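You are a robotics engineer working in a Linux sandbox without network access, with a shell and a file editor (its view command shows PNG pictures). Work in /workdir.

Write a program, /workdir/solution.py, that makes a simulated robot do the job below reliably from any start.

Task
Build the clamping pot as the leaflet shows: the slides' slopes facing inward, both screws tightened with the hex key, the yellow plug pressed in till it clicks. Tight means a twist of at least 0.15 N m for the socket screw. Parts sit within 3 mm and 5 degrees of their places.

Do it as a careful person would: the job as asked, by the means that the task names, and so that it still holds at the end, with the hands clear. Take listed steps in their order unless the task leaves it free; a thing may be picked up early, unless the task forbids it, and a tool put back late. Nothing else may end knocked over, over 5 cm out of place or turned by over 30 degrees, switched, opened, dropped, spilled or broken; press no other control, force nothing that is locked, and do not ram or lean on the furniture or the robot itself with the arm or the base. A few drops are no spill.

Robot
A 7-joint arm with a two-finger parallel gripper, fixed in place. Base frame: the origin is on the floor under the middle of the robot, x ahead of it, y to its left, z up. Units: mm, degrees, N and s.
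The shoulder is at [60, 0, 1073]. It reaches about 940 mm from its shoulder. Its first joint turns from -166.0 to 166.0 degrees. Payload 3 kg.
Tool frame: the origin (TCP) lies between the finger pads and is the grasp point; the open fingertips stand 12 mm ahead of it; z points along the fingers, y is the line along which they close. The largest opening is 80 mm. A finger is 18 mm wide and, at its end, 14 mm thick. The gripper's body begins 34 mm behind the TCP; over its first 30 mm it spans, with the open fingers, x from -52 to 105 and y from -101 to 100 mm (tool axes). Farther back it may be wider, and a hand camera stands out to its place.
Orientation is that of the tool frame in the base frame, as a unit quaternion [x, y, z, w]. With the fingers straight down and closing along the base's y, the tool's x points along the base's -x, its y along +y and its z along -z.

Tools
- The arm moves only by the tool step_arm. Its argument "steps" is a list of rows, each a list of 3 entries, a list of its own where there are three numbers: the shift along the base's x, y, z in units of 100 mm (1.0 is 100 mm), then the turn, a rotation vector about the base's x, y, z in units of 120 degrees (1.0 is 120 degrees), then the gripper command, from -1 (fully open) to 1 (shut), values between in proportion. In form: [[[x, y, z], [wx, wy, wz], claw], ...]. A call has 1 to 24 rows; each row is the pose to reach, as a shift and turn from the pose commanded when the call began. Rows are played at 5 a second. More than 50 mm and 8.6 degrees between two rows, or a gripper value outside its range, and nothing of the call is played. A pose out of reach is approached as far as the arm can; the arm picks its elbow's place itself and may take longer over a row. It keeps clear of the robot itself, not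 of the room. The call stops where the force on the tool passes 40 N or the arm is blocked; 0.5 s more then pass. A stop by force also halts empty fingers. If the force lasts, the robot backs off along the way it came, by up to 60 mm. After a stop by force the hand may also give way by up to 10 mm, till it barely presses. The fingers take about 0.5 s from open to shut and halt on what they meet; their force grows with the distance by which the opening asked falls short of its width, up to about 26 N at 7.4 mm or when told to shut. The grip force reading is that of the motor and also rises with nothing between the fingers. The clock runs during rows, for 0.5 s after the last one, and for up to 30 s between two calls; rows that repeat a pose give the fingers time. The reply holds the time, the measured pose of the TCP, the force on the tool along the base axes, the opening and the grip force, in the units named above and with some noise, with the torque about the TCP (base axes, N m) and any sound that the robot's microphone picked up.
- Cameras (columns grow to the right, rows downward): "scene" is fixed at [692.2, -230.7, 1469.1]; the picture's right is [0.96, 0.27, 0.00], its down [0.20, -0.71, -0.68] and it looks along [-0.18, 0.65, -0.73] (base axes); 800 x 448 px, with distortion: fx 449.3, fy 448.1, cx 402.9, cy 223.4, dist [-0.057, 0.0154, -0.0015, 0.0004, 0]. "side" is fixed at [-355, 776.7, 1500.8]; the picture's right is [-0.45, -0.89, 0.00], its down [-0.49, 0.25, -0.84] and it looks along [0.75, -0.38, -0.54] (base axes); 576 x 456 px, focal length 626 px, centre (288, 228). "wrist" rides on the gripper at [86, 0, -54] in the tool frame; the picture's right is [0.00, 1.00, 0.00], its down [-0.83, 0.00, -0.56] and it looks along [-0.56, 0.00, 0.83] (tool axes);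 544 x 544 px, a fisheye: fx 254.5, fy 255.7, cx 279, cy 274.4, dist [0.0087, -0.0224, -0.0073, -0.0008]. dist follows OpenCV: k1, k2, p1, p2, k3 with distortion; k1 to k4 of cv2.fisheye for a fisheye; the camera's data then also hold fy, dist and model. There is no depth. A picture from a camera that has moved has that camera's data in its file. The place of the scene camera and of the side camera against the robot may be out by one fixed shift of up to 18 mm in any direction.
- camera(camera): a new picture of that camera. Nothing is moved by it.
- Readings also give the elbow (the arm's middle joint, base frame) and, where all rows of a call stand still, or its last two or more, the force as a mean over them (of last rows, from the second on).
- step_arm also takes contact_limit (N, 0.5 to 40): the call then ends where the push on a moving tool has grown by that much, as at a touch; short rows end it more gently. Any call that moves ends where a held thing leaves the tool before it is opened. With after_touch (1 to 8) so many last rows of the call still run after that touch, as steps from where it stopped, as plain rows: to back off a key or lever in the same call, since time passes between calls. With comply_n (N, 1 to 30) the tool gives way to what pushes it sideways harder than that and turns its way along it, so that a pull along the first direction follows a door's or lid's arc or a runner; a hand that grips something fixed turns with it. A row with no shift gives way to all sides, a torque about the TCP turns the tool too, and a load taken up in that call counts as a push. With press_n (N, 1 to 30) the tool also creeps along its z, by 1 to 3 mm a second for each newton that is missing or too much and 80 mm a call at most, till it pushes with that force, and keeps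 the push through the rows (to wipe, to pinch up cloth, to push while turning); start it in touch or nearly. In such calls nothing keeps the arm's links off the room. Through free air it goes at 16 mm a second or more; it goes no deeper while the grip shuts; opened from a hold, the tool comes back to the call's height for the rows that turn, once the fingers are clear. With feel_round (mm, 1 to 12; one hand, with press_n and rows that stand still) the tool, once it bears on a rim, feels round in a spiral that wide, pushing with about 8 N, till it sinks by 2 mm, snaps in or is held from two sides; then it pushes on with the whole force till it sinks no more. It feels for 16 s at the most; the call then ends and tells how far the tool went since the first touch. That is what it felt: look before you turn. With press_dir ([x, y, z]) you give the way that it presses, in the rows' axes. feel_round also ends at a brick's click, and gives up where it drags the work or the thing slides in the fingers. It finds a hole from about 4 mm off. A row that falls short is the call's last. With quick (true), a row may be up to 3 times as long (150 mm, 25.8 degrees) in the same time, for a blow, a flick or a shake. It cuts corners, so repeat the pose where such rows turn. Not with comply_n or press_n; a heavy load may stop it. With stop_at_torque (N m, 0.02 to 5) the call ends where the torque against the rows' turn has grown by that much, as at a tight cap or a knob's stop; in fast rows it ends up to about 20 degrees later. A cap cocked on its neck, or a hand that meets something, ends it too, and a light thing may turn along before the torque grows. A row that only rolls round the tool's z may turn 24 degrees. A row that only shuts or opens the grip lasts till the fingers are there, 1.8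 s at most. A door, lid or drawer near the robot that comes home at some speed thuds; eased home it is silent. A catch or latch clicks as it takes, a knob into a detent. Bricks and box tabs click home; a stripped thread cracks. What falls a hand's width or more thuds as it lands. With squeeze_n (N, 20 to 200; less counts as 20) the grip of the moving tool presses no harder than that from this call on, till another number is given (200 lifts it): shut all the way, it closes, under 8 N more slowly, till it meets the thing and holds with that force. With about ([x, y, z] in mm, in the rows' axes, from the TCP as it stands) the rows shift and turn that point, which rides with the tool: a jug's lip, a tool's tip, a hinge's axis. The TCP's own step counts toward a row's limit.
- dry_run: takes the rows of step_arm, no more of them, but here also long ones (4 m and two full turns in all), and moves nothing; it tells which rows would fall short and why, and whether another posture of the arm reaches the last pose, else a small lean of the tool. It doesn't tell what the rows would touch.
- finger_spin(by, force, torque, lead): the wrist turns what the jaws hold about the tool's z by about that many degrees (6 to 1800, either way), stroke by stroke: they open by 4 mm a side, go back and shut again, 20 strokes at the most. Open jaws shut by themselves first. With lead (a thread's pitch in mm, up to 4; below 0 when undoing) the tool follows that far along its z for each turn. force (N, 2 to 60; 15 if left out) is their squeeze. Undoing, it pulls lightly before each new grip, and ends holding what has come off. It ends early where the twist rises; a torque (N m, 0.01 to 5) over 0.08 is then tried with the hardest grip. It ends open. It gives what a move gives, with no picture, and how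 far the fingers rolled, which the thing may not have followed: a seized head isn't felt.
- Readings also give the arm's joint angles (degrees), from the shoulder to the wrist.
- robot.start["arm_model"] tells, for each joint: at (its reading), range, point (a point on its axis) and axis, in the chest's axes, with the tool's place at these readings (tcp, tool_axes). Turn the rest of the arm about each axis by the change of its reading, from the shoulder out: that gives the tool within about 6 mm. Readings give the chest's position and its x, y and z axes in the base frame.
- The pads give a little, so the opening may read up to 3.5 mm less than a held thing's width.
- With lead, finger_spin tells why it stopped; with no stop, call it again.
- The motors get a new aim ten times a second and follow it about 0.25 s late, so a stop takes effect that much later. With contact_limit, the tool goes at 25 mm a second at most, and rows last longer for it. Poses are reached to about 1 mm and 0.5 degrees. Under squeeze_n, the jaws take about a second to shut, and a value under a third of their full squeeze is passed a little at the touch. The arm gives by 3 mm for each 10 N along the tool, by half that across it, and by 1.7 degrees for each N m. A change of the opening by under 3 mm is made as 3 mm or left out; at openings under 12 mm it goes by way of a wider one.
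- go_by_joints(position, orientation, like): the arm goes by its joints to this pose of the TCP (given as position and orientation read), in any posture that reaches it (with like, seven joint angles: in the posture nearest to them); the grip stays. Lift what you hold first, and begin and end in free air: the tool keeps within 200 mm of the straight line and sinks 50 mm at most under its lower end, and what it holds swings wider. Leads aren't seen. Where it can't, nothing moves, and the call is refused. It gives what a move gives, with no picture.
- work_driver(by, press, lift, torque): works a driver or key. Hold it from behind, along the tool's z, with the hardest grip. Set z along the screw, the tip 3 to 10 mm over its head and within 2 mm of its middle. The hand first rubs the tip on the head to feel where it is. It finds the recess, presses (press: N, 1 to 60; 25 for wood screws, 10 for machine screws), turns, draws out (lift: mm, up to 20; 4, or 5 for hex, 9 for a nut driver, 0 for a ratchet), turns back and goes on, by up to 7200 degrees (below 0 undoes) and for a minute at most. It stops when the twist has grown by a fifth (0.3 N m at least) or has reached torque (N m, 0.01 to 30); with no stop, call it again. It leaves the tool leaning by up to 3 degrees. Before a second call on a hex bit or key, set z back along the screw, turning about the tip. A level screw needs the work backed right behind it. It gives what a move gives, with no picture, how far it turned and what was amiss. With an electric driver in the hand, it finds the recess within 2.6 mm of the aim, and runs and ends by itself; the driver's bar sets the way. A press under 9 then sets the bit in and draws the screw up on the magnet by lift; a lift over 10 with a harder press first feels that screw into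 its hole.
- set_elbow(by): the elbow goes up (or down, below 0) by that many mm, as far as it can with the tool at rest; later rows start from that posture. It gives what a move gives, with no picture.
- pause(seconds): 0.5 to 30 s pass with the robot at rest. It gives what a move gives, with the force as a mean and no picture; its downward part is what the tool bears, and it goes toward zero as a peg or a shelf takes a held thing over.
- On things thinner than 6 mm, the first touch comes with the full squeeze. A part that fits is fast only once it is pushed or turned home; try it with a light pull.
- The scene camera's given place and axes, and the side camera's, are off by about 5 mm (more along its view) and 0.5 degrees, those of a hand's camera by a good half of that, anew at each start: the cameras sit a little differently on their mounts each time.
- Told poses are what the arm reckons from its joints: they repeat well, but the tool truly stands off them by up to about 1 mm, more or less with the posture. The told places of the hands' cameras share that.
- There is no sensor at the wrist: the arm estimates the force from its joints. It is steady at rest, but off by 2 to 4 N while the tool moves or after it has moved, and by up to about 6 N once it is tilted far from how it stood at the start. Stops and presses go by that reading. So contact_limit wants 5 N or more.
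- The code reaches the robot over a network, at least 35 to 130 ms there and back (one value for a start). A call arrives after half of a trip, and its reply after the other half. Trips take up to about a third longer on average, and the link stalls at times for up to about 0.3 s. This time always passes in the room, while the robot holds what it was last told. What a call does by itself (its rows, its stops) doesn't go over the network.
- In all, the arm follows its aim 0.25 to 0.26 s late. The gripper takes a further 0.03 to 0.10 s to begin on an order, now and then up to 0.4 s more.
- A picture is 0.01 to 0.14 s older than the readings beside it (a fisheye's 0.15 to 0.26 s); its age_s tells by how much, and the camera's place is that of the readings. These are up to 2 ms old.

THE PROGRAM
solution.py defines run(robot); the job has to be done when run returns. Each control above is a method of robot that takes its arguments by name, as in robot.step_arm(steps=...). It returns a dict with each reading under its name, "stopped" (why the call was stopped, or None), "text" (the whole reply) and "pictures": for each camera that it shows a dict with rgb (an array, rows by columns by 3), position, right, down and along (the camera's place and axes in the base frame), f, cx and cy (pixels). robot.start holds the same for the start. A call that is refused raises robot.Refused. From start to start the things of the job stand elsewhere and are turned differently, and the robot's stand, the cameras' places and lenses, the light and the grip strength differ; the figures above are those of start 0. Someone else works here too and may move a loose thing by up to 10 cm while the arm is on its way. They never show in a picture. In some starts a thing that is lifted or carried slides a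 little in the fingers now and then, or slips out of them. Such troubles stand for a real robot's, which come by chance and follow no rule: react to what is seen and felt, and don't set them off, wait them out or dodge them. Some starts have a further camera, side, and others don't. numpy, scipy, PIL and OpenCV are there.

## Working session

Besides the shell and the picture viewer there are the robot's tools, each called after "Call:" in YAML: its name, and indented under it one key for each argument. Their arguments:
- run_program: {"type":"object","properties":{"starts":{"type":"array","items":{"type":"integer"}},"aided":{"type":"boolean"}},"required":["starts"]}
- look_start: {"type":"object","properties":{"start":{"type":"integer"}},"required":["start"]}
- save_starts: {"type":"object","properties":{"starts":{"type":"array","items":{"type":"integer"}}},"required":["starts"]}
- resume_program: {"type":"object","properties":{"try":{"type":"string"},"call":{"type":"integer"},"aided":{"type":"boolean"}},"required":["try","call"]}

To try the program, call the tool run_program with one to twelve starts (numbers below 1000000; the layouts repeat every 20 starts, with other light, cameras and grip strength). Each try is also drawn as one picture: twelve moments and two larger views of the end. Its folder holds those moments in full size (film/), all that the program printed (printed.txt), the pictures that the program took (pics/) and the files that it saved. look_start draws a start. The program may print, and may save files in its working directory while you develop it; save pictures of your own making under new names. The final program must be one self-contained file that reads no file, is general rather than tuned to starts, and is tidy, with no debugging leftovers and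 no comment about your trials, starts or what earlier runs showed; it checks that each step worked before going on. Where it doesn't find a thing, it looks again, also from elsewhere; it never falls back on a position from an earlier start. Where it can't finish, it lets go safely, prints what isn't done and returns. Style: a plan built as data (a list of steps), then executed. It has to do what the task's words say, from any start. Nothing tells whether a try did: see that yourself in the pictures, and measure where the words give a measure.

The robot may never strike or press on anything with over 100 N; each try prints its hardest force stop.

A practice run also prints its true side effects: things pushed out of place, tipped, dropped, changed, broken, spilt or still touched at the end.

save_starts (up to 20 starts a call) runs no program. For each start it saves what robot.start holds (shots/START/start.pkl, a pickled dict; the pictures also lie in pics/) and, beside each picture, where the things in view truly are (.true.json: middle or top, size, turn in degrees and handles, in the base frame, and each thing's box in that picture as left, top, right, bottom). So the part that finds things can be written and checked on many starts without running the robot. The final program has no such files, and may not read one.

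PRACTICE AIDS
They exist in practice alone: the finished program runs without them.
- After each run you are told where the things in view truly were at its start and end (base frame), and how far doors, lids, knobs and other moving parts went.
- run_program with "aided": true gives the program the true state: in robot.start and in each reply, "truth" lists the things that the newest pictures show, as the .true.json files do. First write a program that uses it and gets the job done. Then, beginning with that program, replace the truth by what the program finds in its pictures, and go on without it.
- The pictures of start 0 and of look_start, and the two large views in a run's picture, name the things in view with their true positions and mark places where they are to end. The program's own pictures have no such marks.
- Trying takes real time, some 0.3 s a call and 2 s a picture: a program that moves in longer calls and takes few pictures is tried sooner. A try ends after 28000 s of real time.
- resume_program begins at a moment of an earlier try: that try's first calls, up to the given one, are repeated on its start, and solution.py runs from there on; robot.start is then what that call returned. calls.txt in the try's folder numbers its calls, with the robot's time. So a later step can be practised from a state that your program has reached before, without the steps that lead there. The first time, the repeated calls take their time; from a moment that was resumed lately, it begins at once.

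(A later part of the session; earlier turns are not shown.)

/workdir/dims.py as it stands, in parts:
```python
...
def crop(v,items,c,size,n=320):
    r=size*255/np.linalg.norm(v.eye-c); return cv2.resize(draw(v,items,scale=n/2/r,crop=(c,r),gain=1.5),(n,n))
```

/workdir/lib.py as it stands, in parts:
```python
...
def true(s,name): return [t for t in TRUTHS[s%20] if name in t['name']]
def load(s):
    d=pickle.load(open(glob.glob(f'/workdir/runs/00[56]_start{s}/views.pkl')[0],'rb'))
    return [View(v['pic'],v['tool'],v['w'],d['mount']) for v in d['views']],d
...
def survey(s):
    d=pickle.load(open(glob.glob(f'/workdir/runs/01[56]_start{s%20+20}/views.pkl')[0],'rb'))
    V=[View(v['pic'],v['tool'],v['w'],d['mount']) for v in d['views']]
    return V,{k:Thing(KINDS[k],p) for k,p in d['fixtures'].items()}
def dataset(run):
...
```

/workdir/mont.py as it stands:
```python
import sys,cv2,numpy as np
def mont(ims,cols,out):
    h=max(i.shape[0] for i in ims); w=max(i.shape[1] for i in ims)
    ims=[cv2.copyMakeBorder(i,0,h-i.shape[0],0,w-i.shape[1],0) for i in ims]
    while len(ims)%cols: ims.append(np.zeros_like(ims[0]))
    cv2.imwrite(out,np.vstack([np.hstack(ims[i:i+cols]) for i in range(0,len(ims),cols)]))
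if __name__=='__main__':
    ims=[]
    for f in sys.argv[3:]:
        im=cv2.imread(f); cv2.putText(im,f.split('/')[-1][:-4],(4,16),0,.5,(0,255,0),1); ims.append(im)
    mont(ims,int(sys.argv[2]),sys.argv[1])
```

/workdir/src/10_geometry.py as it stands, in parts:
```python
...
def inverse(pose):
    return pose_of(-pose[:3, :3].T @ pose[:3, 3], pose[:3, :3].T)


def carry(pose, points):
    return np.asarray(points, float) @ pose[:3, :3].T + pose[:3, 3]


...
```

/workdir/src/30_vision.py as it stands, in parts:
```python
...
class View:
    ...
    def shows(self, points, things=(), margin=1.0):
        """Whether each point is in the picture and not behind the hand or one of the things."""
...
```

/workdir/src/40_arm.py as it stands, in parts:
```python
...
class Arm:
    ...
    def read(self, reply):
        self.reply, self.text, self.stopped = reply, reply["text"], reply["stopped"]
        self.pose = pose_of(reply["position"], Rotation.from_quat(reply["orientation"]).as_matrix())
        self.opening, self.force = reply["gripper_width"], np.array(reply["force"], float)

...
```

```bash
cd /workdir; cat src/50_find.py
```

```text
# ---------------------------------------------------------------- finding the kit

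def disc(radius):
    size = int(np.ceil(radius))
    kernel = (np.hypot(*np.mgrid[-size:size + 1, -size:size + 1]) <= radius).astype(np.float32)
    return kernel / kernel.sum()


def spot(image, inner, outer):
    """How much more of the image lies within inner cells of each cell than in the ring out to outer."""
    within, all_of = (cv2.filter2D(image.astype(np.float32), -1, disc(r)) for r in (inner, outer))
    return within - (all_of * outer ** 2 - within * inner ** 2) / (outer ** 2 - inner ** 2)


def kit_guesses(views):
    """Places to look for the housing: it stands between the blue cover and the red springs."""
    points = grid(np.array([0, 0, BENCH_GUESS + 30]), 1000, 4)
    guesses = []
    for view in views:
        shown = view.within(view.project(points), 1)
        blue, red = (view.sample(view.mask(colour), points) * shown for colour in ("blue", "red"))
        round_blue = spot(blue, 16.5, 25)
        springs = cv2.filter2D(np.minimum(np.maximum(spot(red, 2.5, 6), 0), red), -1, disc(24))
        for index in peaks(round_blue, 0.4, 20)[:3]:
            apart = np.linalg.norm(points - points[index], axis=-1)
            beside = springs * (apart > 280) * (apart < 480)
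            middle = points[beside >= 0.9 * beside.max()].mean(0) if beside.max() > 0.005 else points[index]
            guesses.append((round_blue[index] + min(20 * beside.max(), 0.5), (points[index] + middle) / 2))
    return [place for _, place in sorted(guesses, key=lambda guess: -guess[0])]


def ring_pairs(view, centre, reach):
    """Poses of the things that have two green rings on a diagonal, as the housing and the cover do."""
    points = grid(centre, reach, 1.0)
    green = view.sample(view.mask("green"), points) * view.within(view.project(points))
    score = spot(green, 8.5, 14)
    rings = [(score[index], points[index]) for index in peaks(score, 0.04, 10)[:12]]
    pairs = [(min(s, t), upright((a + b) / 2, heading(b - a) - 45)) for (s, a), (t, b) in itertools.combinations(rings, 2)
             if abs(np.linalg.norm(b - a) / np.hypot(2 * HOLE, 2 * HOLE) - 1) < 0.15]
    return [pose for _, pose in sorted(pairs, key=lambda pair: -pair[0])]


def find_housing(view, centre, reach, yaw=None):
    """The housing's pose from one view; of its two like headings, the one nearer to yaw."""
    for pose in ring_pairs(view, centre, reach):
        if view.sample(view.mask("blue"), carry(pose, ring(50, 24))).mean() < 0.2:
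            if yaw is not None and abs(wrap(heading(pose[:, 0]) - yaw)) > 90:
                pose = pose @ upright((0, 0, 0), 180)
            pose, agree = fit(HOUSING, pose, [view], [5, 5, 15, 0.3, 0.3, 4], (8, 6, 4, 3, 2, 1.5))
            if agree > 0.5:
                return pose
    return None


def votes(views, points, measure, things=(), near=np.inf):
    """The mean of measure(view, points) at each point of a grid, over the views that show that point."""
    total, count = np.zeros((2, *points.shape[:2]), np.float32)
    coarse = points[1::3, 1::3]
    for view in views:
        distance = np.linalg.norm(coarse - view.eye, axis=-1)
        weight = 300 ** 2 / (distance ** 2 + 150 ** 2) * (distance < near)
        weight[weight > 0] *= view.shows(coarse[weight > 0], things, -1)
        weight = cv2.resize(weight, points.shape[1::-1])
        if weight.any():
            total[weight > 0] += weight[weight > 0] * measure(view, points[weight > 0])
            count += weight
    return total / (count + 0.3)


def colour_at(colour):
    return lambda view, points: view.sample(view.mask(colour), points)


def find_slab(kind, views, housing, known):
    """The pose of the tray or the mat, by the colour just inside its rim against that just outside."""
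    half, height = kind.shape.solids[0].corners[:, :2].max(0), -kind.shape.corners[:, 2].min()
    points = grid(housing[:3, 3] + Z * (height - HOUSING_HEIGHT), 520, 4)
    seen = votes(views, points, colour_at(kind.colour), known)
    seen *= heights(known, points * (1, 1, 0)) == 0
    guesses = []
    for yaw in range(0, 180, 5):
        outside = (abs(grid(np.zeros(3), 180, 4) @ turn(Z * yaw))[..., :2] - half).max(-1)
        inner, outer = (outside > -16) & (outside <= 0), (outside > 4) & (outside < 20)
        score = cv2.filter2D(seen, -1, (inner / inner.sum() - outer / outer.sum()).astype(np.float32))
        guesses.append((score.max(), upright(points.reshape(-1, 3)[score.argmax()], yaw)))
    score, pose = max(guesses, key=lambda guess: guess[0])
    fits = [fit(kind.shape, pose @ upright((0, 0, 0), flip), views, [6, 6, 1, 0.1, 0.1, 3], (7, 5, 3, 2), known)
            for flip in (0, 180)]
    pose, agree = max(fits, key=lambda found: found[1])
    return Thing(kind, pose) if score > 0.3 and agree > 0.3 else None


def find_leaflet(views, housing):
    """The leaflet's pose, from the two blue pictures in its lowest row."""
    points = grid(housing[:3, 3] + Z * (LEAFLET_PICTURES[0][2] - HOUSING_HEIGHT), 440, 3)
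    blue = votes(views, points, colour_at("blue"))
    score = spot(blue, 8, 16)
    found = []
    for first, second in itertools.permutations([points[index] for index in peaks(score, 0.15, 20)[:5]], 2):
        span = np.subtract(*LEAFLET_PICTURES[::-1])
        pose = upright(first, heading(second - first) - heading(span)) @ pose_of(-np.array(LEAFLET_PICTURES[0]))
        if abs(np.linalg.norm(second - first) - np.linalg.norm(span)) < 20 and carry(inverse(pose), housing[:3, 3])[1] < 0:
            found.append(fit(LEAFLET, pose, views, [8, 8, 0.5, 0.1, 0.1, 3], (10, 7, 4, 2)))
    pose, agree = max(found, key=lambda pair: pair[1], default=(None, 0))
    return Thing(KINDS["leaflet"], pose) if agree > 0.25 else None


def heights(things, points):
    """The height of the highest of the things over each point of a level grid at height 0; 0 where there is none."""
    tops = np.zeros(points.shape[:2])
    for thing in things:
        for solid in thing.shape.solids:
            corners = carry(thing.pose, solid.corners)
            columns, rows = (slice(*np.searchsorted(line, (ends.min(), ends.max())))
                             for line, ends in ((points[0, :, 0], corners[:, 0]), (points[:, 0, 1], corners[:, 1])))
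            if tops[rows, columns].size:
                tops[rows, columns] = np.maximum(tops[rows, columns], solid.tops(thing.pose, points[rows, columns]))
    return tops


# ---------------------------------------------------------------- finding the parts

SURE = 0.64      # a part that matches the pictures this well needs no rival


def pin_at(view, points):
    """How well the sides and the rim of a pin that stood on each of the points would match the edges in the view."""
    grey = np.log(view.smooth().mean(2) + 12)
    slopes = np.dstack([cv2.Sobel(grey, -1, 1, 0), cv2.Sobel(grey, -1, 0, 1)]) / 0.2

    def edge(pixels, outward):
        slope, outward = np.mean([sample(slopes, at) for at in pixels], axis=0), unit(outward)
        return -(slope * outward).sum(-1), abs(slope[..., 0] * outward[..., 1] - slope[..., 1] * outward[..., 0])

    across = unit(np.cross(points - view.eye, Z))
    foot, top = view.project(points), view.project(points + 30 * Z)
    side, back = (view.project(points + 30 * Z + way) - top for way in (across, np.cross(Z, across)))
    sides = [edge([foot + (top - foot) * share + way for share in (0.15, 0.4, 0.65, 0.9)], way) for way in (-3.8 * side, 3.8 * side)]
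    rim = [edge([top + way], way) for way in (x * side + y * back for x, y, _ in ring(3.8, 8))]
    return (np.mean([np.clip(abs(fall) - askew, -1, 1) for fall, askew in sides], axis=0)
            + np.mean([np.clip(fall - askew / 2, -1, 1) for fall, askew in rim], axis=0))


def likely_places(kind, views, centre, reach, supports, others):
    """Points on the bench or on a support over which a part of that kind may lie, the likeliest first."""
    if not kind.rests:
        return []
    step = 4 if kind.radius > 22 else 2 if kind.colour else 1.5
    points = grid(np.r_[centre[:2], 0], reach, step)
    free = heights(others, points) == 0
    points[..., 2] = heights(supports, points)
    lying = kind.resting(kind.rests[0][0])
    middles = points + Z * carry(lying, kind.middle)[2]
    if kind.colour is None:
        seen = votes(views, middles, lambda view, at: pin_at(view, at - 15 * Z), supports + others, 280)
        score = spot(np.maximum(seen, 0), 1, 4)
    else:
        seen = votes(views, middles, colour_at(kind.colour), supports + others, 340)
        size = np.sqrt(np.prod(np.ptp(carry(lying, kind.shape.corners), axis=0)[:2])) / 2
        score = spot(seen, size / step, (1.3 * size + 6) / step)
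    score *= free & (points[..., 2] < points[..., 2].min() + 70)
    return [points[index] for index in peaks(score, 0.1, 0.8 * kind.radius / step)]


def fill(kind, poses, shifts, view, cells=40):
    """For each pose and shift, how much more of the kind's colour lies inside the outline than just outside."""
    middle = carry(poses[0], kind.middle)
    centre = view.project(middle)
    outlines = [view.project(np.array([carry(pose, solid.corners) for pose in poses])) - centre for solid in kind.shape.solids]
    cell = max(abs(pixels).max() for pixels in outlines) / (cells / 2 - 4)
    kernels = []
    for index in range(len(poses)):
        inside = np.zeros((cells, cells), np.uint8)
        for pixels in outlines:
            cv2.fillConvexPoly(inside, cv2.convexHull(((pixels[index] / cell + cells / 2) * 16).astype(np.int32)), 1, shift=4)
        outside = cv2.dilate(inside, np.ones((5, 5))) - inside
        kernels.append((inside / inside.sum() - outside / outside.sum()).ravel())
    window = (np.dstack(np.mgrid[:cells, :cells][::-1]).reshape(-1, 2) - cells / 2) * cell
    scores = kernels @ sample(view.mask(kind.colour), view.project(middle + shifts) + window[:, None])
    if len(kind.greens):
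        marks = view.project(np.array([carry(pose, kind.greens) for pose in poses])[:, :, None] + shifts)
        scores += (sample(view.mask("green"), marks) - sample(view.mask(kind.colour), marks) + 1).mean(1)
    return scores


def contrast(kind, pose, views, things):
    """How much more of the kind's colour lies just inside the outline than just outside, where that shows."""
    steps = [np.zeros(1)]
    for view in views:
        points, pixels, _, normals = outline(view, kind.shape, pose, things, True)
        steps.append(sample(view.mask(kind.colour), pixels - 2.5 * normals) - sample(view.mask(kind.colour), pixels + 2.5 * normals))
    return max(np.concatenate(steps).mean(), 0)


def best_views(views, point, things, count=4):
    """The nearest views that show the point, from different directions."""
    chosen = []
    for view in sorted(views, key=lambda view: np.linalg.norm(view.eye - point)):
        if len(chosen) < count and view.shows(point + ring(3, 4), things, -1).all() \
                and all(angle_between(view.eye - point, other.eye - point) > 10 for other in chosen):
            chosen.append(view)
    return chosen


def settle(kind, pose, views, things, tilt=0.7):
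    """Fits a part that is near that pose. Returns its pose and a score from 0 to 1."""
    spread = [3, 3, 1.5 * tilt, tilt, tilt, 10]
    if kind.colour:
        pose, agree = fit(kind.shape, pose, views, spread, (7, 4, 2.5), things, colour=kind.colour)
    if kind.crisp:
        pose, agree = fit(kind.shape, pose, views, spread, (3.5, 2, 1.5), things)
    return pose, agree * (np.sqrt(contrast(kind, pose, views, things)) if kind.colour else 1)


def shortlist(kind, poses, slack, views, things):
    """Of these poses, each shifted by up to slack, those that suit the colours best; with a score, and the views to use."""
    middle = carry(poses[0], kind.middle)
    views = best_views(views, middle + Z * 0.3 * np.ptp(kind.shape.corners @ poses[0][2, :3]), things)
    if len(views) < 2 or not kind.colour:
        return float(len(views) > 1), poses, views
    shifts = grid(np.zeros(3), slack, 1.25).reshape(-1, 3)
    scores, chosen = np.mean([fill(kind, poses, shifts, view) for view in views], axis=0), []
    for index in np.argsort(-scores.max(1)):
        if len(chosen) < 2 + len(poses) // 24 and scores[index].max() > 0.8 * scores.max() \
                and all(np.linalg.norm(change_between(poses[index], other)[3:]) > 1.6 * kind.grain for other in chosen):
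            chosen.append(shifted(poses[index], shifts[scores[index].argmax()]))
    return scores.max() + (slack == 0), chosen, views


def overlap(thing, other):
    """Whether the two would fill the same space."""
    return any((solid.gaps(carry(inverse(a.pose), b.middle)) < 2).all()
               for a, b in ((thing, other), (other, thing)) for solid in a.shape.solids)


def detect(kind, views, centre, reach, supports, others):
    """The parts of that kind within reach of the centre, the surest first."""
    nests = [tray.pose @ nest for tray in supports if tray.kind.name == "tray" for nest in kind.nests]
    guesses = [(list(poses), 0) for place, poses in itertools.groupby(nests, key=lambda pose: tuple(pose[:2, 3].round()))
               if np.abs(place - centre[:2]).max() < reach]
    for place in likely_places(kind, views, centre, reach, supports, others)[:2 + min(int(reach / 40), 2 * kind.count + 2)]:
        for height in np.unique(heights(supports, grid(place * (1, 1, 0), 7, 7)).round(1)):
            guesses.append(([kind.resting(down, np.r_[place[:2], height], yaw) for down, period in kind.rests[:None if kind.colour else 1]
                             for yaw in np.arange(0, period or 1, kind.grain)], 10))
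    found, things = [], supports + others
    for promise, poses, seen_in in sorted((shortlist(kind, *guess, views, things) for guess in guesses), key=lambda entry: -entry[0]):
        sure = [thing for thing in found if thing.score > SURE]
        if promise > 0.2 and poses and len(sure) < kind.count and not any(overlap(Thing(kind, poses[0]), thing) for thing in sure):
            pose, score = max((settle(kind, pose, seen_in, things) for pose in poses), key=lambda fitted: fitted[1])
            found.append(Thing(kind, pose, score))
    parts = []
    for thing in sorted(found, key=lambda thing: -thing.score):
        if thing.score > 0.3 and not any(overlap(thing, other) for other in others + parts):
            parts.append(thing)
    return parts
```

```bash
cd /workdir; cat src/60_reach.py src/70_job.py; cat lib.py; cat solution.py
```

```text
# ---------------------------------------------------------------- planning moves and views

BULK_MARGIN = 4.0       # the hand's body is less well known than the fingers


def hand_clearance(room, pose, sweep, opening, enough):
    """The least gap, up to enough, that the hand leaves on its way from the pose by sweep."""
    enough = room.clearance(hand(opening), pose, sweep, enough)
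    toward = pose[:3, :3].T @ (SHOULDER - pose[:3, 3])
    for shape, at in ((BULK, pose), (WRIST, pose @ upright((0, 0, 0), heading(toward)))):
        if enough > 0:
            enough = room.clearance(shape, at, sweep, enough + BULK_MARGIN) - BULK_MARGIN
    return enough


def route(room, start, goal, opening, load, lowest):
    """Poses that lead up, across and down to the goal, as low as is safe. The load is a thing in the tool's axes."""
    def clear(pose, after):
        sweep = after[:3, 3] - pose[:3, 3]
        return hand_clearance(room, pose, sweep, opening, 14) >= 14 and (
            load is None or room.clearance(load.shape, pose @ load.pose, sweep, 14) >= 14)

    for height in max(lowest, min(start[2, 3], goal[2, 3])) + np.arange(0, 200, 15):
        corners = [shifted(pose, Z * max(0, height - pose[2, 3])) for pose in (start, goal)]
        path = corners[:1] + between(*corners)
        if all(map(clear, path, path[1:] + path[-1:])):
            break
    return [*corners, goal]


def view_poses(arm, room, targets, distance):
    """Free and reachable tool poses that have one of the targets in the middle of the picture."""
    poses = [arm.pose_to_see(target, heading(target - SHOULDER) + yaw, tilt, distance)
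             for target in targets for yaw in range(-90, 181, 45) for tilt in (-15, 0, 20)]
    return [pose for pose in poses if strain(pose) < -8 and hand_clearance(room, pose, 150 * Z, 80, 15) >= 15]


def choose_views(earlier, candidates, spots, things, times, near, least):
    """Of the candidate views, the few with which each spot is seen that many times, from near and from different sides."""
    def sight(view):
        rays = view.eye - spots
        return view.shows(spots, things, -1) * ramp(np.linalg.norm(rays, axis=1), 1.15 * near, near), unit(rays)

    def take(index):
        seen[:] += worth[index]
        worth[:] = np.minimum(worth, np.where(worth[index] > 0, np.linalg.norm(rays - rays[index], axis=2) / 0.6, 1))

    if not candidates:
        return []
    worth, rays = map(np.array, zip(*map(sight, earlier + candidates)))
    seen, chosen = np.zeros(len(spots)), []
    for first in range(len(earlier)):
        take(first)
    while True:
        gains = (np.exp(-seen) * np.minimum(worth, np.maximum(times - seen, 0))).sum(1)
        if gains.max() < least:
            return chosen
        take(gains.argmax())
        chosen.append((earlier + candidates)[gains.argmax()])


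# ---------------------------------------------------------------- the robot at the bench

class Trouble(Exception):
    """Something that the robot could not put right."""


class Bench:
    """What the robot knows of the bench, and how it gets to know it."""

    def __init__(self, robot):
        self.arm = Arm(robot)
        self.fixtures, self.loose, self.fitted, self.views = {}, [], [], []
        self.load = None        # the thing in the fingers, in the tool's axes

    @property
    def housing(self):
        return self.fixtures["housing"].pose

    def things(self, but=None):
        return [thing for thing in (*self.fixtures.values(), *self.fitted, *self.loose) if thing is not but]

    def travel(self, goal, **options):
        lowest = self.housing[2, 3] + 45
        room = Room(self.things())
        return self.arm.move(*route(room, self.arm.aim, goal, self.arm.opening, self.load, lowest), settle=2, **options)

    def look_from(self, poses):
        views = []
        while poses:
            poses = sorted(poses, key=lambda pose: len(between(self.arm.aim, pose)))
            self.travel(poses.pop(0))
            views.append(self.arm.look())
        return views

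    def find_housing(self):
        """Looks where the first pictures suggest, and then all round the robot."""
        arm = self.arm
        places = kit_guesses([View(picture) for picture in arm.robot.start["pictures"].values()])[:4]
        looks = [(place, 300) for place in places] + [(level(angle) * 620, 400) for angle in range(120, -121, -30)]
        for place, distance in looks:
            place = np.r_[place[:2], BENCH_GUESS + HOUSING_HEIGHT]
            pose = arm.pose_to_see(place, heading(place - SHOULDER), 5, distance)
            if strain(pose) < 0:
                arm.move(shifted(pose, Z * max(0, arm.aim[2, 3] - pose[2, 3])), pose, settle=2)
                housing = find_housing(arm.look(), place, 330)
                if housing is not None and self.calibrate(housing):
                    return
        raise Trouble("the housing was not found")

    def calibrate(self, housing):
        """Looks at the housing from all sides, which tells its place and the camera's."""
        arm, centre, views = self.arm, housing[:3, 3], []
        for yaw, tilt, distance in ((0, 0, 165), (-85, 5, 165), (-85, 30, 165), (0, -20, 200), (85, 5, 165), (85, 30, 165)):
            pose = arm.pose_to_see(centre, heading(centre - SHOULDER) + yaw, tilt, distance)
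            if strain(pose) < 0:
                arm.move(pose, settle=2)
                views.append(arm.look())
        sightings = [(view, find_housing(view, centre, 80, heading(housing[:, 0]))) for view in views]
        sightings = [pair for pair in sightings if pair[1] is not None]
        if len(sightings) < 3:
            return False
        arm.mount, housing, _ = calibrate(*zip(*sightings), arm.mount)
        for view in views:
            view.pose = view.tool @ arm.mount
        self.views = views
        self.fixtures = {"bench": Thing(KINDS["bench"], shifted(housing, -Z * HOUSING_HEIGHT)),
                         "housing": Thing(KINDS["housing"], housing)}
        return True

    def find_fixtures(self):
        fixtures = self.fixtures
        known = [fixtures["housing"]]
        leaflet = find_leaflet(self.views, self.housing) or fixtures.get("leaflet")
        known += [leaflet] if leaflet else []
        for thing in (leaflet, *(find_slab(KINDS[name], self.views, self.housing, known) for name in ("tray", "mat"))):
            if thing:
                fixtures[thing.kind.name] = thing
        if leaflet and "mat" in fixtures:
            mat = fixtures["mat"].pose[:3, 3] - Z * MAT_HEIGHT
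            outward = leaflet.pose[:3, 0] * np.sign(leaflet.pose[:3, 0] @ (mat - self.housing[:3, 3]))
            fixtures["other job"] = Thing(KINDS["other job"], upright(mat + OWN_SPACE * outward, heading(outward)))

    def look_at(self, spots, targets, distance, earlier, times, least, but=None):
        """New pictures, till the spots have been seen that many times from about that distance."""
        things = self.things(but)
        poses = view_poses(self.arm, Room(self.things()), targets, distance)
        candidates = [self.views[0].from_pose(pose) for pose in poses]
        chosen = choose_views(earlier, candidates, spots, things, times, 1.2 * distance, least)
        return self.look_from([view.tool for view in chosen])

    def scan(self, margin, distance, times):
        """Takes pictures till the bench is well seen out to that far from the kit."""
        floor = self.housing[2, 3] - HOUSING_HEIGHT
        points = grid(self.housing[:3, 3] * (1, 1, 0), 600, 20)
        kit = [thing for name, thing in self.fixtures.items() if name in ("housing", "tray", "mat")]
        away = 20 * ndimage.distance_transform_edt(heights(kit, points) == 0)
        points[..., 2] = heights(list(self.fixtures.values()), points)
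        wanted = (away <= margin + 70 * (3 - len(kit))) & (points[..., 2] < floor + 65) \
            & (np.linalg.norm(points[..., :2] - SHOULDER[:2], axis=2) < 900)
        targets = points[::4, ::4][wanted[::4, ::4]] * (1, 1, 0) + Z * floor
        self.views += self.look_at(points[wanted] + 6 * Z, targets, distance, self.views, times, 3.0)

    def look_closely(self, thing):
        spots = thing.middle + ring(0.7 * thing.kind.radius, 6) + Z * 0.5 * (carry(thing.pose, thing.shape.corners)[:, 2].max() - thing.middle[2])
        for distance in 110 + thing.kind.radius * np.array([1, 3, 6]):
            views = self.look_at(spots, [thing.middle], distance, [], 2.5, 0.3, thing)
            if len(views) > 1:
                break
        return views

    def take_stock(self, names):
        supports = list(self.fixtures.values())
        self.loose = [thing for thing in self.loose if thing.kind.name not in names]
        for name in names:
            found = detect(KINDS[name], self.views, self.housing[:3, 3], 420, supports, self.fitted + self.loose)
            self.loose += found[:KINDS[name].count]
import glob,pickle,json,sys,time
for _f in sorted(glob.glob('/workdir/src/*.py')): exec(compile(open(_f).read(),_f,'exec'))
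np.set_printoptions(precision=2,suppress=True,linewidth=200)
sys.path.insert(0,'/workdir')
from mont import mont
def draw(view,items,scale=2,crop=None,gain=1.4,things=(),outline=False):
    im=cv2.resize(np.clip(view.image[...,::-1]*gain,0,255).astype(np.uint8),None,fx=scale,fy=scale,interpolation=cv2.INTER_CUBIC)
    for shape,pose in items:
        P,_=shape.edges_from(carry(inverse(pose),view.eye),outline)
        P=carry(pose,P)
        P=P[view.shows(P,things)]
        for u in (view.project(P)+.5)*scale-.5: cv2.circle(im,(int(round(u[0])),int(round(u[1]))),1 if scale>1.2 else 0,(255,0,255),-1)
    if crop is not None:
        c=(view.project(np.array(crop[0],float))*scale).astype(int); r=int(crop[1]*scale)
        im=cv2.copyMakeBorder(im,r,r,r,r,0)[max(c[1],0):c[1]+2*r,max(c[0],0):c[0]+2*r]
    return np.ascontiguousarray(im)
TRUTHS={int(k):v for k,v in json.load(open('/workdir/truths.json')).items()}
def true(s,name): return [t for t in TRUTHS[s%20] if name in t['name']]
def load(s):
    d=pickle.load(open(glob.glob(f'/workdir/runs/00[56]_start{s}/views.pkl')[0],'rb'))
    return [View(v['pic'],v['tool'],v['w'],d['mount']) for v in d['views']],d
def runviews(run):
    d=pickle.load(open(glob.glob(f'/workdir/runs/{run}*/views.pkl')[0],'rb'))
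    V=[View(v['pic'],v['tool'],v['w'],d['mount']) for v in d['views']]
    for v,e in zip(V,d['views']): v.tag=e['tag']
    return V,d
def tcpcrop(v,size=320,r=95,items=(),z=8): return cv2.resize(draw(v,items,scale=4,crop=(carry(v.tool,Z*z),r),gain=1.4),(size,size),interpolation=cv2.INTER_AREA)
def survey(s):
    d=pickle.load(open(glob.glob(f'/workdir/runs/01[56]_start{s%20+20}/views.pkl')[0],'rb'))
    V=[View(v['pic'],v['tool'],v['w'],d['mount']) for v in d['views']]
    return V,{k:Thing(KINDS[k],p) for k,p in d['fixtures'].items()}
def dataset(run):
    d=pickle.load(open(glob.glob(f'/workdir/runs/{run}/views.pkl')[0],'rb'))
    V=[View(v['pic'],v['tool'],v['w'],d['mount']) for v in d['views']]
    for v,e in zip(V,d['views']): v.tag=e['tag']
    b=Bench.__new__(Bench); b.arm=Arm.__new__(Arm); b.arm.mount=d['mount']; b.fitted=[]; b.load=None
    b.fixtures={k:Thing(KINDS[k],p) for k,p in d['fixtures'].items()}; b.views=[v for v in V[1:] if v.tag=='scan']
    b.loose=[Thing(KINDS[n],p,sc) for n,p,sc in d.get('loose',[])]
    return b,V
exec(open('/workdir/lib.py').read())
def run(robot):
    b=Bench(robot); LOG=[]; tag=['scan']
    def look():
        r=robot.camera(camera='wrist'); p=r['pictures']['wrist']; a=b.arm
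        LOG.append(dict(pic=dict(p),tool=a.pose,w=a.opening,tag=tag[0],truth=r.get('truth'))); return View(p,a.pose,a.opening,a.mount)
    b.arm.look=look
    t=time.process_time()
    b.find_housing(); b.find_fixtures()
    b.scan(50,260,1); b.find_fixtures()
    if len(b.fixtures)<6: b.scan(120,260,2); b.find_fixtures()
    b.take_stock(['cover','key','plug','bush']); n=len(LOG)
    b.scan(90,190,2.5); b.find_fixtures(); m=len(LOG)
    b.take_stock(['cover','key','plug','bush','slide','spring','screw','pin'])
    for i,th in enumerate(b.loose):
        if th.kind.name!='spring' or i%2: tag[0]=i; b.look_closely(th)
    print(n,m,len(LOG),round(time.process_time()-t))
    pickle.dump(dict(views=LOG,mount=b.arm.mount,housing=b.housing,fixtures={k:t.pose for k,t in b.fixtures.items()},loose=[(t.kind.name,t.pose,t.score) for t in b.loose]),open('views.pkl','wb'))
```

View /workdir/start0/pics/000_scene.png

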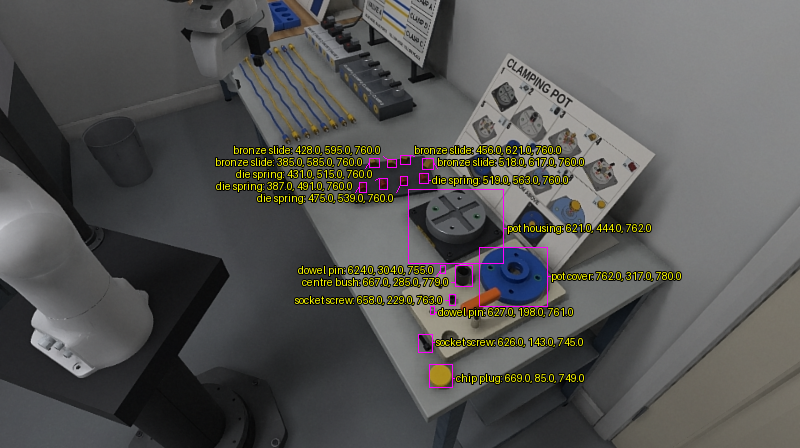

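```bash
cd /workdir; cat evaldet.py evalclose.py dims.py crops.py exp.py mont.py; ls runs; ls runs/017_start41; python3 -c "
import json
T=json.load(open('truths.json'))
for t in T['0']: print(t)
"; nproc; free -m
```

```text
exec(open('/workdir/dims.py').read())
from multiprocessing import Pool
cv2.setNumThreads(1)
names=sys.argv[2].split(',') if len(sys.argv)>2 else ['cover','key','plug','bush','slide','spring','screw','pin']
S=[int(x) for x in sys.argv[1].split(',')] if sys.argv[1]!='all' else range(20)
def one(s):
    V,F=survey(s); sup=list(F.values()); others=[]; lines=[]; t0=time.time()
    for n in names:
        k=KINDS[n]
        f=detect(k,V,F['housing'].pose[:3,3],400,sup,others); T=true(s,n if n!='key' else 'hex')[:k.count]
        out=[]; hit=set()
        for sc,th in [(t.score,t) for t in f[:k.count+1]]:
            e=[np.array(t['centre'])-th.middle for t in T]
            if e:
                i=np.argmin([np.linalg.norm(x) for x in e]); dd=np.linalg.norm(e[i][:2])
                tilt=angle_between(th.pose[:3,2],Z); tt=T[i]['tilt']
                if dd<8: hit.add(i)
                if n in('pin','bush','spring'): tilt,tt=min(tilt,180-tilt),min(tt,180-tt)
                ye=wrap(heading(th.pose[:,0])-T[i]['yaw'],180 if n=='cover' else 360)
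                out.append(f"{sc*100:.0f}"+('' if dd<2.2 else f":{dd:.0f}" if dd<8 else 'X')+(f"(t{tilt:.0f}/{tt})" if dd<8 and abs(tilt-tt)>8 else '')+(f"(y{ye:.0f})" if n in('slide','cover') and dd<8 and tt==0 and abs(ye)>4 else ''))
            else: out.append(f"{sc*100:.0f}")
        lines.append(n[:3]+' '+' '.join(out)+' MISS'*(len(T)-len(hit)))
        others+=f[:k.count]
    return f'{s} {time.time()-t0:.0f}s '+' | '.join(lines)
with Pool(2) as p:
    for l in p.imap(one,S): print(l)
exec(open('/workdir/dims.py').read())
def show(th,s):
    n=th.kind.name; T=true(s,n if n!='key' else 'hex')
    if not T: return f'{n[:3]} {th.score*100:.0f}'
    e=[np.array(t['centre'])-th.middle for t in T]; i=np.argmin([np.linalg.norm(x) for x in e]); dd=np.linalg.norm(e[i][:2])
    tilt=angle_between(th.pose[:3,2],Z); tt=T[i]['tilt']
    if n in('pin','bush','spring'): tilt,tt=min(tilt,180-tilt),min(tt,180-tt)
    ye=wrap(heading(th.pose[:,0])-T[i]['yaw'],180 if n=='cover' else 360)
    return f"{n[:3]} {th.score*100:.0f}"+('' if dd<1.8 else f":{dd:.0f}" if dd<8 else 'X')+(f"(t{tilt:.0f}/{tt})" if dd<8 and abs(tilt-tt)>5 else '')+(f"(y{ye:.0f})" if n in('slide','cover') and dd<8 and tt==0 and abs(ye)>2 else '')
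if __name__=='__main__':
  for run in sys.argv[1:]:
    s=int(run.split('start')[1]); b,V=dataset(run); old=list(b.loose); t=time.time()
    b.take_stock(['cover','key','plug','bush','slide','spring','screw','pin'])
    print(s,'%.0fs'%(time.time()-t),' '.join(show(t,s) for t in b.loose)); out=[]; t=time.time()
    for i,th in enumerate(old):
        W=[v for v in V if v.tag==i]
        if W:
            f=detect(th.kind,W,th.middle,25+th.kind.radius,list(b.fixtures.values()),[o for o in old if o is not th])
            out.append(f'[{len(W)}]'+(show(f[0],s) if f else 'NONE '+show(th,s)))
    print('   close','%.0fs'%(time.time()-t),' '.join(out))
exec(open('/workdir/lib.py').read())
def tune(make,params,pose,views,spread,steps=(1,0.5,0.25),free=None,colour=None):
    params=dict(params)
    def sc(p,pose): return fit(make(**p),pose,views,spread,(3,2,1.5),colour=colour)
    pose,_=fit(make(**params),pose,views,spread,(6,5,3,2,1.5),colour=colour); pose,best=sc(params,pose)
    for st in steps:
        for rep in range(2):
            for k in free or params:
                for d in (st,-st):
                    while True:
                        p=dict(params); p[k]+=d; q,a=sc(p,pose)
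                        if a>best+1e-3: params,pose,best=p,q,a
                        else: break
    print(params,round(best,3),pose[:3,3],round(heading(pose[:,0]),1)); return params,pose
def near(V,c,n=6): return sorted([v for v in V if v.shows(c[None])[0] and np.linalg.norm(v.project(c)-v.centre)<230],key=lambda v:np.linalg.norm(v.eye-c))[:n]
def crop(v,items,c,size,n=320):
    r=size*255/np.linalg.norm(v.eye-c); return cv2.resize(draw(v,items,scale=n/2/r,crop=(c,r),gain=1.5),(n,n))
exec(open('/workdir/dims.py').read())
ims=[]
for a in sys.argv[1:]:
    s,n,i=a.split(':'); V,F=survey(int(s)); t=true(int(s),n)[int(i)]; c=np.array(t['centre']); k=KINDS[n]
    W=best_views(V,c+Z*.3*k.radius,list(F.values()))
    for j in range(4):
        if j>=len(W): ims+=[np.zeros((190,190,3),np.uint8)]*2; continue
        v=W[j]; im=crop(v,[],c,k.radius*1.9,190); cv2.putText(im,f'{a} {np.linalg.norm(v.eye-c):.0f}',(2,12),0,.4,(0,255,0)); ims.append(im)
        w=copy.copy(v); w.image=np.dstack([v.mask(k.colour or 'black')*170]*3); ims.append(crop(w,[],c,k.radius*1.9,190))
mont(ims,8,'/tmp/a.png')
exec(open('/workdir/lib.py').read())
import os
class X_:
    pass
def start(robot,s):
    global a,H,S,R_,LOG
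    a=Arm(robot); S=s; R_=robot; LOG=[]
    f=f'/workdir/state{s}.pkl'
    if robot.start['t']>5:
        a.mount,H=pickle.load(open(f,'rb')); return
    g=kit_guesses([View(p) for p in robot.start['pictures'].values()])[0]; g[2]=784
    b=heading(g-SHOULDER)
    a.move(a.pose_to_see(g,b,5,290),settle=2); h=find_housing(snap('over'),g,330); V=[]
    for dy,tilt,dist in [(0,0,165),(-85,5,165),(-85,30,165),(0,-20,200),(85,30,165)]:
        a.move(a.pose_to_see(h[:3,3],b+dy,tilt,dist),settle=2); V.append(snap('cal'))
    a.mount,H,q=calibrate(V,[find_housing(v,h[:3,3],80,heading(h[:,0])) for v in V],a.mount); print('cal',H[:3,3],heading(H[:,0]),q)
    pickle.dump((a.mount,H),open(f,'wb')); up()
def snap(tag):
    r=R_.camera(camera='wrist'); p=r['pictures']['wrist']
    LOG.append(dict(pic=dict(p),tool=a.pose,w=a.opening,tag=tag,truth=r.get('truth'))); pickle.dump(dict(views=LOG,mount=a.mount,housing=globals().get('H')),open('views.pkl','wb'))
    return View(p,a.pose,a.opening,a.mount)
def say(tag,full=False):
    e=change_between(a.aim,a.pose)
    print(tag,'inH',carry(inverse(H),a.pose[:3,3]),'F',a.force,'w',a.opening,a.reply['gripper_force'],'stop:',(a.stopped or '')[:110],'|',' / '.join(l for l in a.text.split('\n') if not re.match(r'(t:|position|orientation|force|moment|gripper_|joint ang|elbow|chest|joints allow|stopped)',l))[:400])
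def up(z=900):
    if a.aim[2,3]<z: a.move(shifted(a.aim,Z*(z-a.aim[2,3])),settle=0)
def goto(p,z=880,**k):
    up(z); a.move(shifted(p,Z*max(0,z-p[2,3])),p,**k)
def pick(shape,pose,yaw,height,width,spread=(3,3,1,.1,.1,.1),off=(0,0,0),**k):
    V=[]
    for dy in (60,0):
        goto(pose_of(pose[:3,3]+Z*(height+35),tool_turn(yaw+dy)),z=830 if V else 880,settle=2); V.append(snap('pre'))
    p,q=fit(shape,pose,V,spread); print('fit',change_between(pose,p),round(q,2))
    if spread[5]>1: yaw+=change_between(pose,p)[5]
    a.grip(width); a.move(pose_of(p[:3,3]+Z*height+off,tool_turn(yaw)),settle=1); a.grip(0,**k); say('grip'); held=inverse(a.aim)@p
    a.move(shifted(a.aim,Z*45),settle=2); v=snap('held'); p2,q=fit(shape,a.pose@held,[v],[1.5,1,1,3,3,3],axes=a.pose[:3,:3]); print('in hand',change_between(held,inverse(a.pose)@p2),round(q,2))
    return held
def over(target,held,lift):
    t=target@inverse(held); goto(shifted(t,Z*lift),settle=2); v=snap('above'); h,q=fit(HOUSING,H,[v],[1,1,1,.1,.1,.5],(2,1.5)); print('housing',change_between(H,h),round(q,2)); return t
def best_yaw(at,yaws): 
    b=heading(at-SHOULDER); return min(yaws,key=lambda y:abs(wrap(y-b-10)))
def feel(tag,r=3,n=10):
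    a.play([a.aim]*4,press_n=n,feel_round=r); say(tag+' feel')
import sys,cv2,numpy as np
def mont(ims,cols,out):
    h=max(i.shape[0] for i in ims); w=max(i.shape[1] for i in ims)
    ims=[cv2.copyMakeBorder(i,0,h-i.shape[0],0,w-i.shape[1],0) for i in ims]
    while len(ims)%cols: ims.append(np.zeros_like(ims[0]))
    cv2.imwrite(out,np.vstack([np.hstack(ims[i:i+cols]) for i in range(0,len(ims),cols)]))
if __name__=='__main__':
    ims=[]
    for f in sys.argv[3:]:
        im=cv2.imread(f); cv2.putText(im,f.split('/')[-1][:-4],(4,16),0,.5,(0,255,0),1); ims.append(im)
    mont(ims,int(sys.argv[2]),sys.argv[1])
002_start3
003_start3
004_start6
005_start0
005_start1
005_start2
005_start3
005_start4
005_start5
005_start6
005_start7
005_start8
005_start9
006_start10
006_start11
006_start12
006_start13
006_start14
006_start15
006_start16
006_start17
006_start18
006_start19
007_start14
008_start14
009_start14
010_start14
011_start14
012_start14
013_start14
014_start14
015_start20
015_start21
015_start22
015_start23
015_start24
015_start25
015_start26
015_start27
015_start28
015_start29
016_start30
016_start31
016_start32
016_start33
016_start34
016_start35
016_start36
016_start37
016_start38
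016_start39
017_start41
017_start43
017_start44
017_start45
017_start47
017_start52
017_start56
017_start57
017_start58
calls.txt
film
film.png
pics
printed.txt
solution.py
views.pkl
{'name': 'pot housing', 'centre': [621.0, 444.0, 762.0], 'size': [170.0, 150.0, 45.0], 'yaw': -44.0, 'tilt': 0, 'foot_top_z': [740.0, 784.0], 'box': [408, 189, 503, 263]}
{'name': 'bronze slide', 'centre': [428.0, 595.0, 760.0], 'size': [22.0, 16.0, 16.0], 'yaw': -149.0, 'tilt': 0, 'foot_top_z': [752.0, 768.0], 'box': [387, 159, 396, 167]}
{'name': 'die spring', 'centre': [387.0, 491.0, 760.0], 'size': [16.0, 16.0, 21.0], 'yaw': 28.0, 'tilt': 90, 'foot_top_z': [752.0, 768.0], 'box': [359, 182, 366, 192]}
{'name': 'bronze slide', 'centre': [385.0, 585.0, 760.0], 'size': [22.0, 16.0, 16.0], 'yaw': -141.0, 'tilt': 0, 'foot_top_z': [752.0, 768.0], 'box': [369, 158, 379, 167]}
{'name': 'die spring', 'centre': [431.0, 515.0, 760.0], 'size': [16.0, 16.0, 21.0], 'yaw': 28.0, 'tilt': 90, 'foot_top_z': [752.0, 768.0], 'box': [379, 178, 387, 189]}
{'name': 'bronze slide', 'centre': [456.0, 621.0, 760.0], 'size': [22.0, 16.0, 16.0], 'yaw': -96.0, 'tilt': 0, 'foot_top_z': [752.0, 768.0], 'box': [400, 155, 410, 164]}
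{'name': 'die spring', 'centre': [475.0, 539.0, 760.0], 'size': [16.0, 16.0, 21.0], 'yaw': 28.0, 'tilt': 90, 'foot_top_z': [752.0, 768.0], 'box': [400, 176, 407, 185]}
{'name': 'bronze slide', 'centre': [518.0, 617.0, 760.0], 'size': [22.0, 16.0, 16.0], 'yaw': 63.0, 'tilt': 0, 'foot_top_z': [752.0, 768.0], 'box': [422, 158, 433, 169]}
{'name': 'die spring', 'centre': [519.0, 563.0, 760.0], 'size': [16.0, 16.0, 21.0], 'yaw': 28.0, 'tilt': 90, 'foot_top_z': [752.0, 768.0], 'box': [419, 173, 428, 183]}
{'name': 'centre bush', 'centre': [667.0, 285.0, 779.0], 'size': [29.0, 29.0, 30.0], 'yaw': -45.0, 'tilt': 0, 'foot_top_z': [764.0, 794.0], 'box': [455, 265, 472, 286]}
{'name': 'pot cover', 'centre': [762.0, 317.0, 780.0], 'size': [130.0, 130.0, 32.0], 'yaw': -45.0, 'tilt': 0, 'foot_top_z': [764.0, 796.0], 'box': [479, 247, 547, 306]}
{'name': 'dowel pin', 'centre': [624.0, 304.0, 755.0], 'size': [8.0, 8.0, 30.0], 'yaw': 97.0, 'tilt': 0, 'foot_top_z': [740.0, 770.0], 'box': [440, 265, 445, 273]}
{'name': 'dowel pin', 'centre': [627.0, 198.0, 761.0], 'size': [8.0, 8.0, 30.0], 'yaw': -45.0, 'tilt': 0, 'foot_top_z': [746.0, 776.0], 'box': [430, 306, 434, 314]}
{'name': 'socket screw', 'centre': [626.0, 143.0, 745.0], 'size': [13.0, 13.0, 33.0], 'yaw': 132.0, 'tilt': 82, 'foot_top_z': [737.0, 754.0], 'box': [418, 334, 432, 352]}
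{'name': 'socket screw', 'centre': [658.0, 229.0, 763.0], 'size': [13.0, 13.0, 33.0], 'yaw': -45.0, 'tilt': 0, 'foot_top_z': [746.0, 779.0], 'box': [449, 294, 455, 305]}
{'name': 'chip plug', 'centre': [669.0, 85.0, 749.0], 'size': [38.0, 38.0, 19.0], 'yaw': -130.0, 'tilt': 0, 'foot_top_z': [740.0, 759.0], 'box': [429, 364, 452, 387]}
2
               total        used        free      shared  buff/cache   available
Mem:            3984         322        3435          13         448        3662
Swap:              0           0           0
```

```bash
cd /workdir; cat > pins.py <<'E'
exec(open('/workdir/dims.py').read())
ims=[]
for run in sys.argv[1:]:
    s=int(run.split('start')[1]); b,V=dataset(run)
    for t in true(s,'pin'):
        c=np.array(t['centre']); print(s,c,t['foot_top_z'],carry(inverse(b.fixtures['tray'].pose),c))
        W=sorted([v for v in V if v.shows(c[None]+[0,0,8],list(b.fixtures.values()),-1)[0]],key=lambda v:np.linalg.norm(v.eye-c))[:8]
        for j in range(8):
            if j>=len(W): ims.append(np.zeros((190,190,3),np.uint8)); continue
            v=W[j]; im=crop(v,[],c,32,190); cv2.putText(im,f'{s} {v.tag} {np.linalg.norm(v.eye-c):.0f}',(2,12),0,.4,(0,255,0)); ims.append(im)
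mont(ims,8,'/tmp/a.png')
E
python3 pins.py 017_start41 017_start52 017_start57
python3 - <<'E'
exec(open('/workdir/lib.py').read())
for s in range(20):
    V,F=survey(s); T=F['tray'].pose
    print(s,[(tuple(carry(inverse(T),t['centre']).round().astype(int).tolist()),t['tilt']) for t in true(s,'pin')],[(tuple(carry(inverse(T),t['centre']).round().astype(int).tolist()),t['tilt']) for t in true(s,'screw')],[(tuple(carry(inverse(T),t['centre']).round().astype(int).tolist()),t['tilt']) for t in true(s,'plug')], 'H',carry(inverse(T),F['housing'].pose[:3,3]).round())
E
```

```text
41 [651. 329. 755.] [740.0, 770.0] [-87.05  47.73  -9.06]
41 [590.  56. 755.] [740.0, 770.0] [  63.35 -188.13   -8.78]
52 [515. 199. 755.] [740.0, 770.0] [ -91.04 -140.5    -8.9 ]
52 [655.  84. 755.] [740.0, 770.0] [  89.27 -122.74   -8.8 ]
57 [603. 165. 755.] [740.0, 770.0] [  -4.84 -151.84   -8.91]
57 [634. 140. 755.] [740.0, 770.0] [  34.73 -147.37   -8.9 ]
0 [((-88, -40, -9), 0), ((-10, -113, -3), 0)] [((28, -152, -19), 82), ((-11, -69, -1), 0)] [((99, -163, -15), 0)] H [-190.   58.   21.]
1 [((-87, 48, -8), 0), ((63, -188, -8), 0)] [((-85, -137, -18), 82), ((89, 80, -18), 82)] [((50, -112, 3), 0)] H [-193.   37.   21.]
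2 [((-51, -113, -3), 0), ((-86, -96, -9), 0)] [((-51, -68, -1), 0), ((-12, -68, -1), 0)] [((51, -112, 2), 0)] H [-188.    7.   20.]
3 [((7, -152, -9), 0), ((-89, 1, -8), 0)] [((107, -179, -19), 82), ((93, 13, -18), 82)] [((51, -111, 2), 0)] H [-203.   38.   21.]
4 [((-119, 131, -8), 0), ((-58, -147, -9), 0)] [((-52, -69, -1), 0), ((-12, -69, -1), 0)] [((50, -113, 2), 0)] H [-197.  -31.   20.]
5 [((1, -147, -8), 0), ((-92, 72, -9), 0)] [((-93, -144, -19), 82), ((96, 83, -18), 82)] [((49, -112, 3), 0)] H [-227.   57.   20.]
6 [((-93, 66, -9), 0), ((-87, -17, -9), 0)] [((-52, -67, -1), 0), ((99, 19, -19), 82)] [((50, -112, 2), 0)] H [-223.   15.   20.]
7 [((-63, -151, -9), 0), ((39, -151, -9), 0)] [((-52, -69, -1), 0), ((96, -46, -19), 82)] [((50, -113, 2), 0)] H [-197.   17.   21.]
8 [((-52, -113, -3), 0), ((90, -142, -10), 0)] [((-11, -153, -19), 82), ((-12, -70, -1), 0)] [((50, -114, 1), 0)] H [-203.   10.   21.]
9 [((-85, -88, -9), 0), ((-56, 152, -9), 0)] [((-52, -68, -1), 0), ((99, -69, -19), 82)] [((50, -112, 2), 0)] H [-201.   -7.   20.]
10 [((-53, -112, -3), 0), ((-14, -113, -3), 0)] [((-109, -133, -19), 82), ((122, 31, -19), 82)] [((48, -113, 2), 0)] H [-204.   68.   20.]
11 [((-51, -112, -2), 0), ((-40, -153, -8), 0)] [((-51, -67, 0), 0), ((-11, -68, 0), 0)] [((50, -112, 3), 0)] H [-204.   -0.   20.]
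12 [((-92, -140, -9), 0), ((89, -122, -9), 0)] [((-88, -41, -19), 82), ((-13, -68, -1), 0)] [((50, -112, 2), 0)] H [-218.    5.   20.]
13 [((-89, -73, -9), 0), ((-11, -113, -3), 0)] [((-51, -68, -1), 0), ((95, 45, -19), 82)] [((51, -112, 2), 0)] H [-210.   -8.   20.]
14 [((-52, -113, -3), 0), ((-12, -113, -3), 0)] [((-52, -68, -1), 0), ((-11, -69, -1), 0)] [((50, -113, 1), 0)] H [-228.   62.   21.]
15 [((-90, -133, -9), 0), ((-44, -151, -9), 0)] [((-52, -69, -1), 0), ((101, -18, -19), 82)] [((50, -113, 2), 0)] H [-211.    4.   20.]
16 [((-91, -43, -9), 0), ((-84, -146, -9), 0)] [((-54, -68, -1), 0), ((-14, -68, -1), 0)] [((93, -149, -10), 24)] H [-210.   45.   20.]
17 [((-5, -152, -9), 0), ((34, -148, -9), 0)] [((-52, -69, 0), 0), ((92, -70, -19), 82)] [((50, -113, 2), 0)] H [-210.    1.   21.]
18 [((-86, -94, -9), 0), ((-92, -40, -9), 0)] [((-88, 47, -19), 82), ((101, 74, -19), 82)] [((10, -163, -15), 0)] H [-213.   44.   21.]
19 [((-91, -6, -8), 0), ((-89, -51, -8), 0)] [((-51, -68, 0), 0), ((97, 69, -18), 82)] [((50, -112, 3), 0)] H [-212.  -12.   20.]
```

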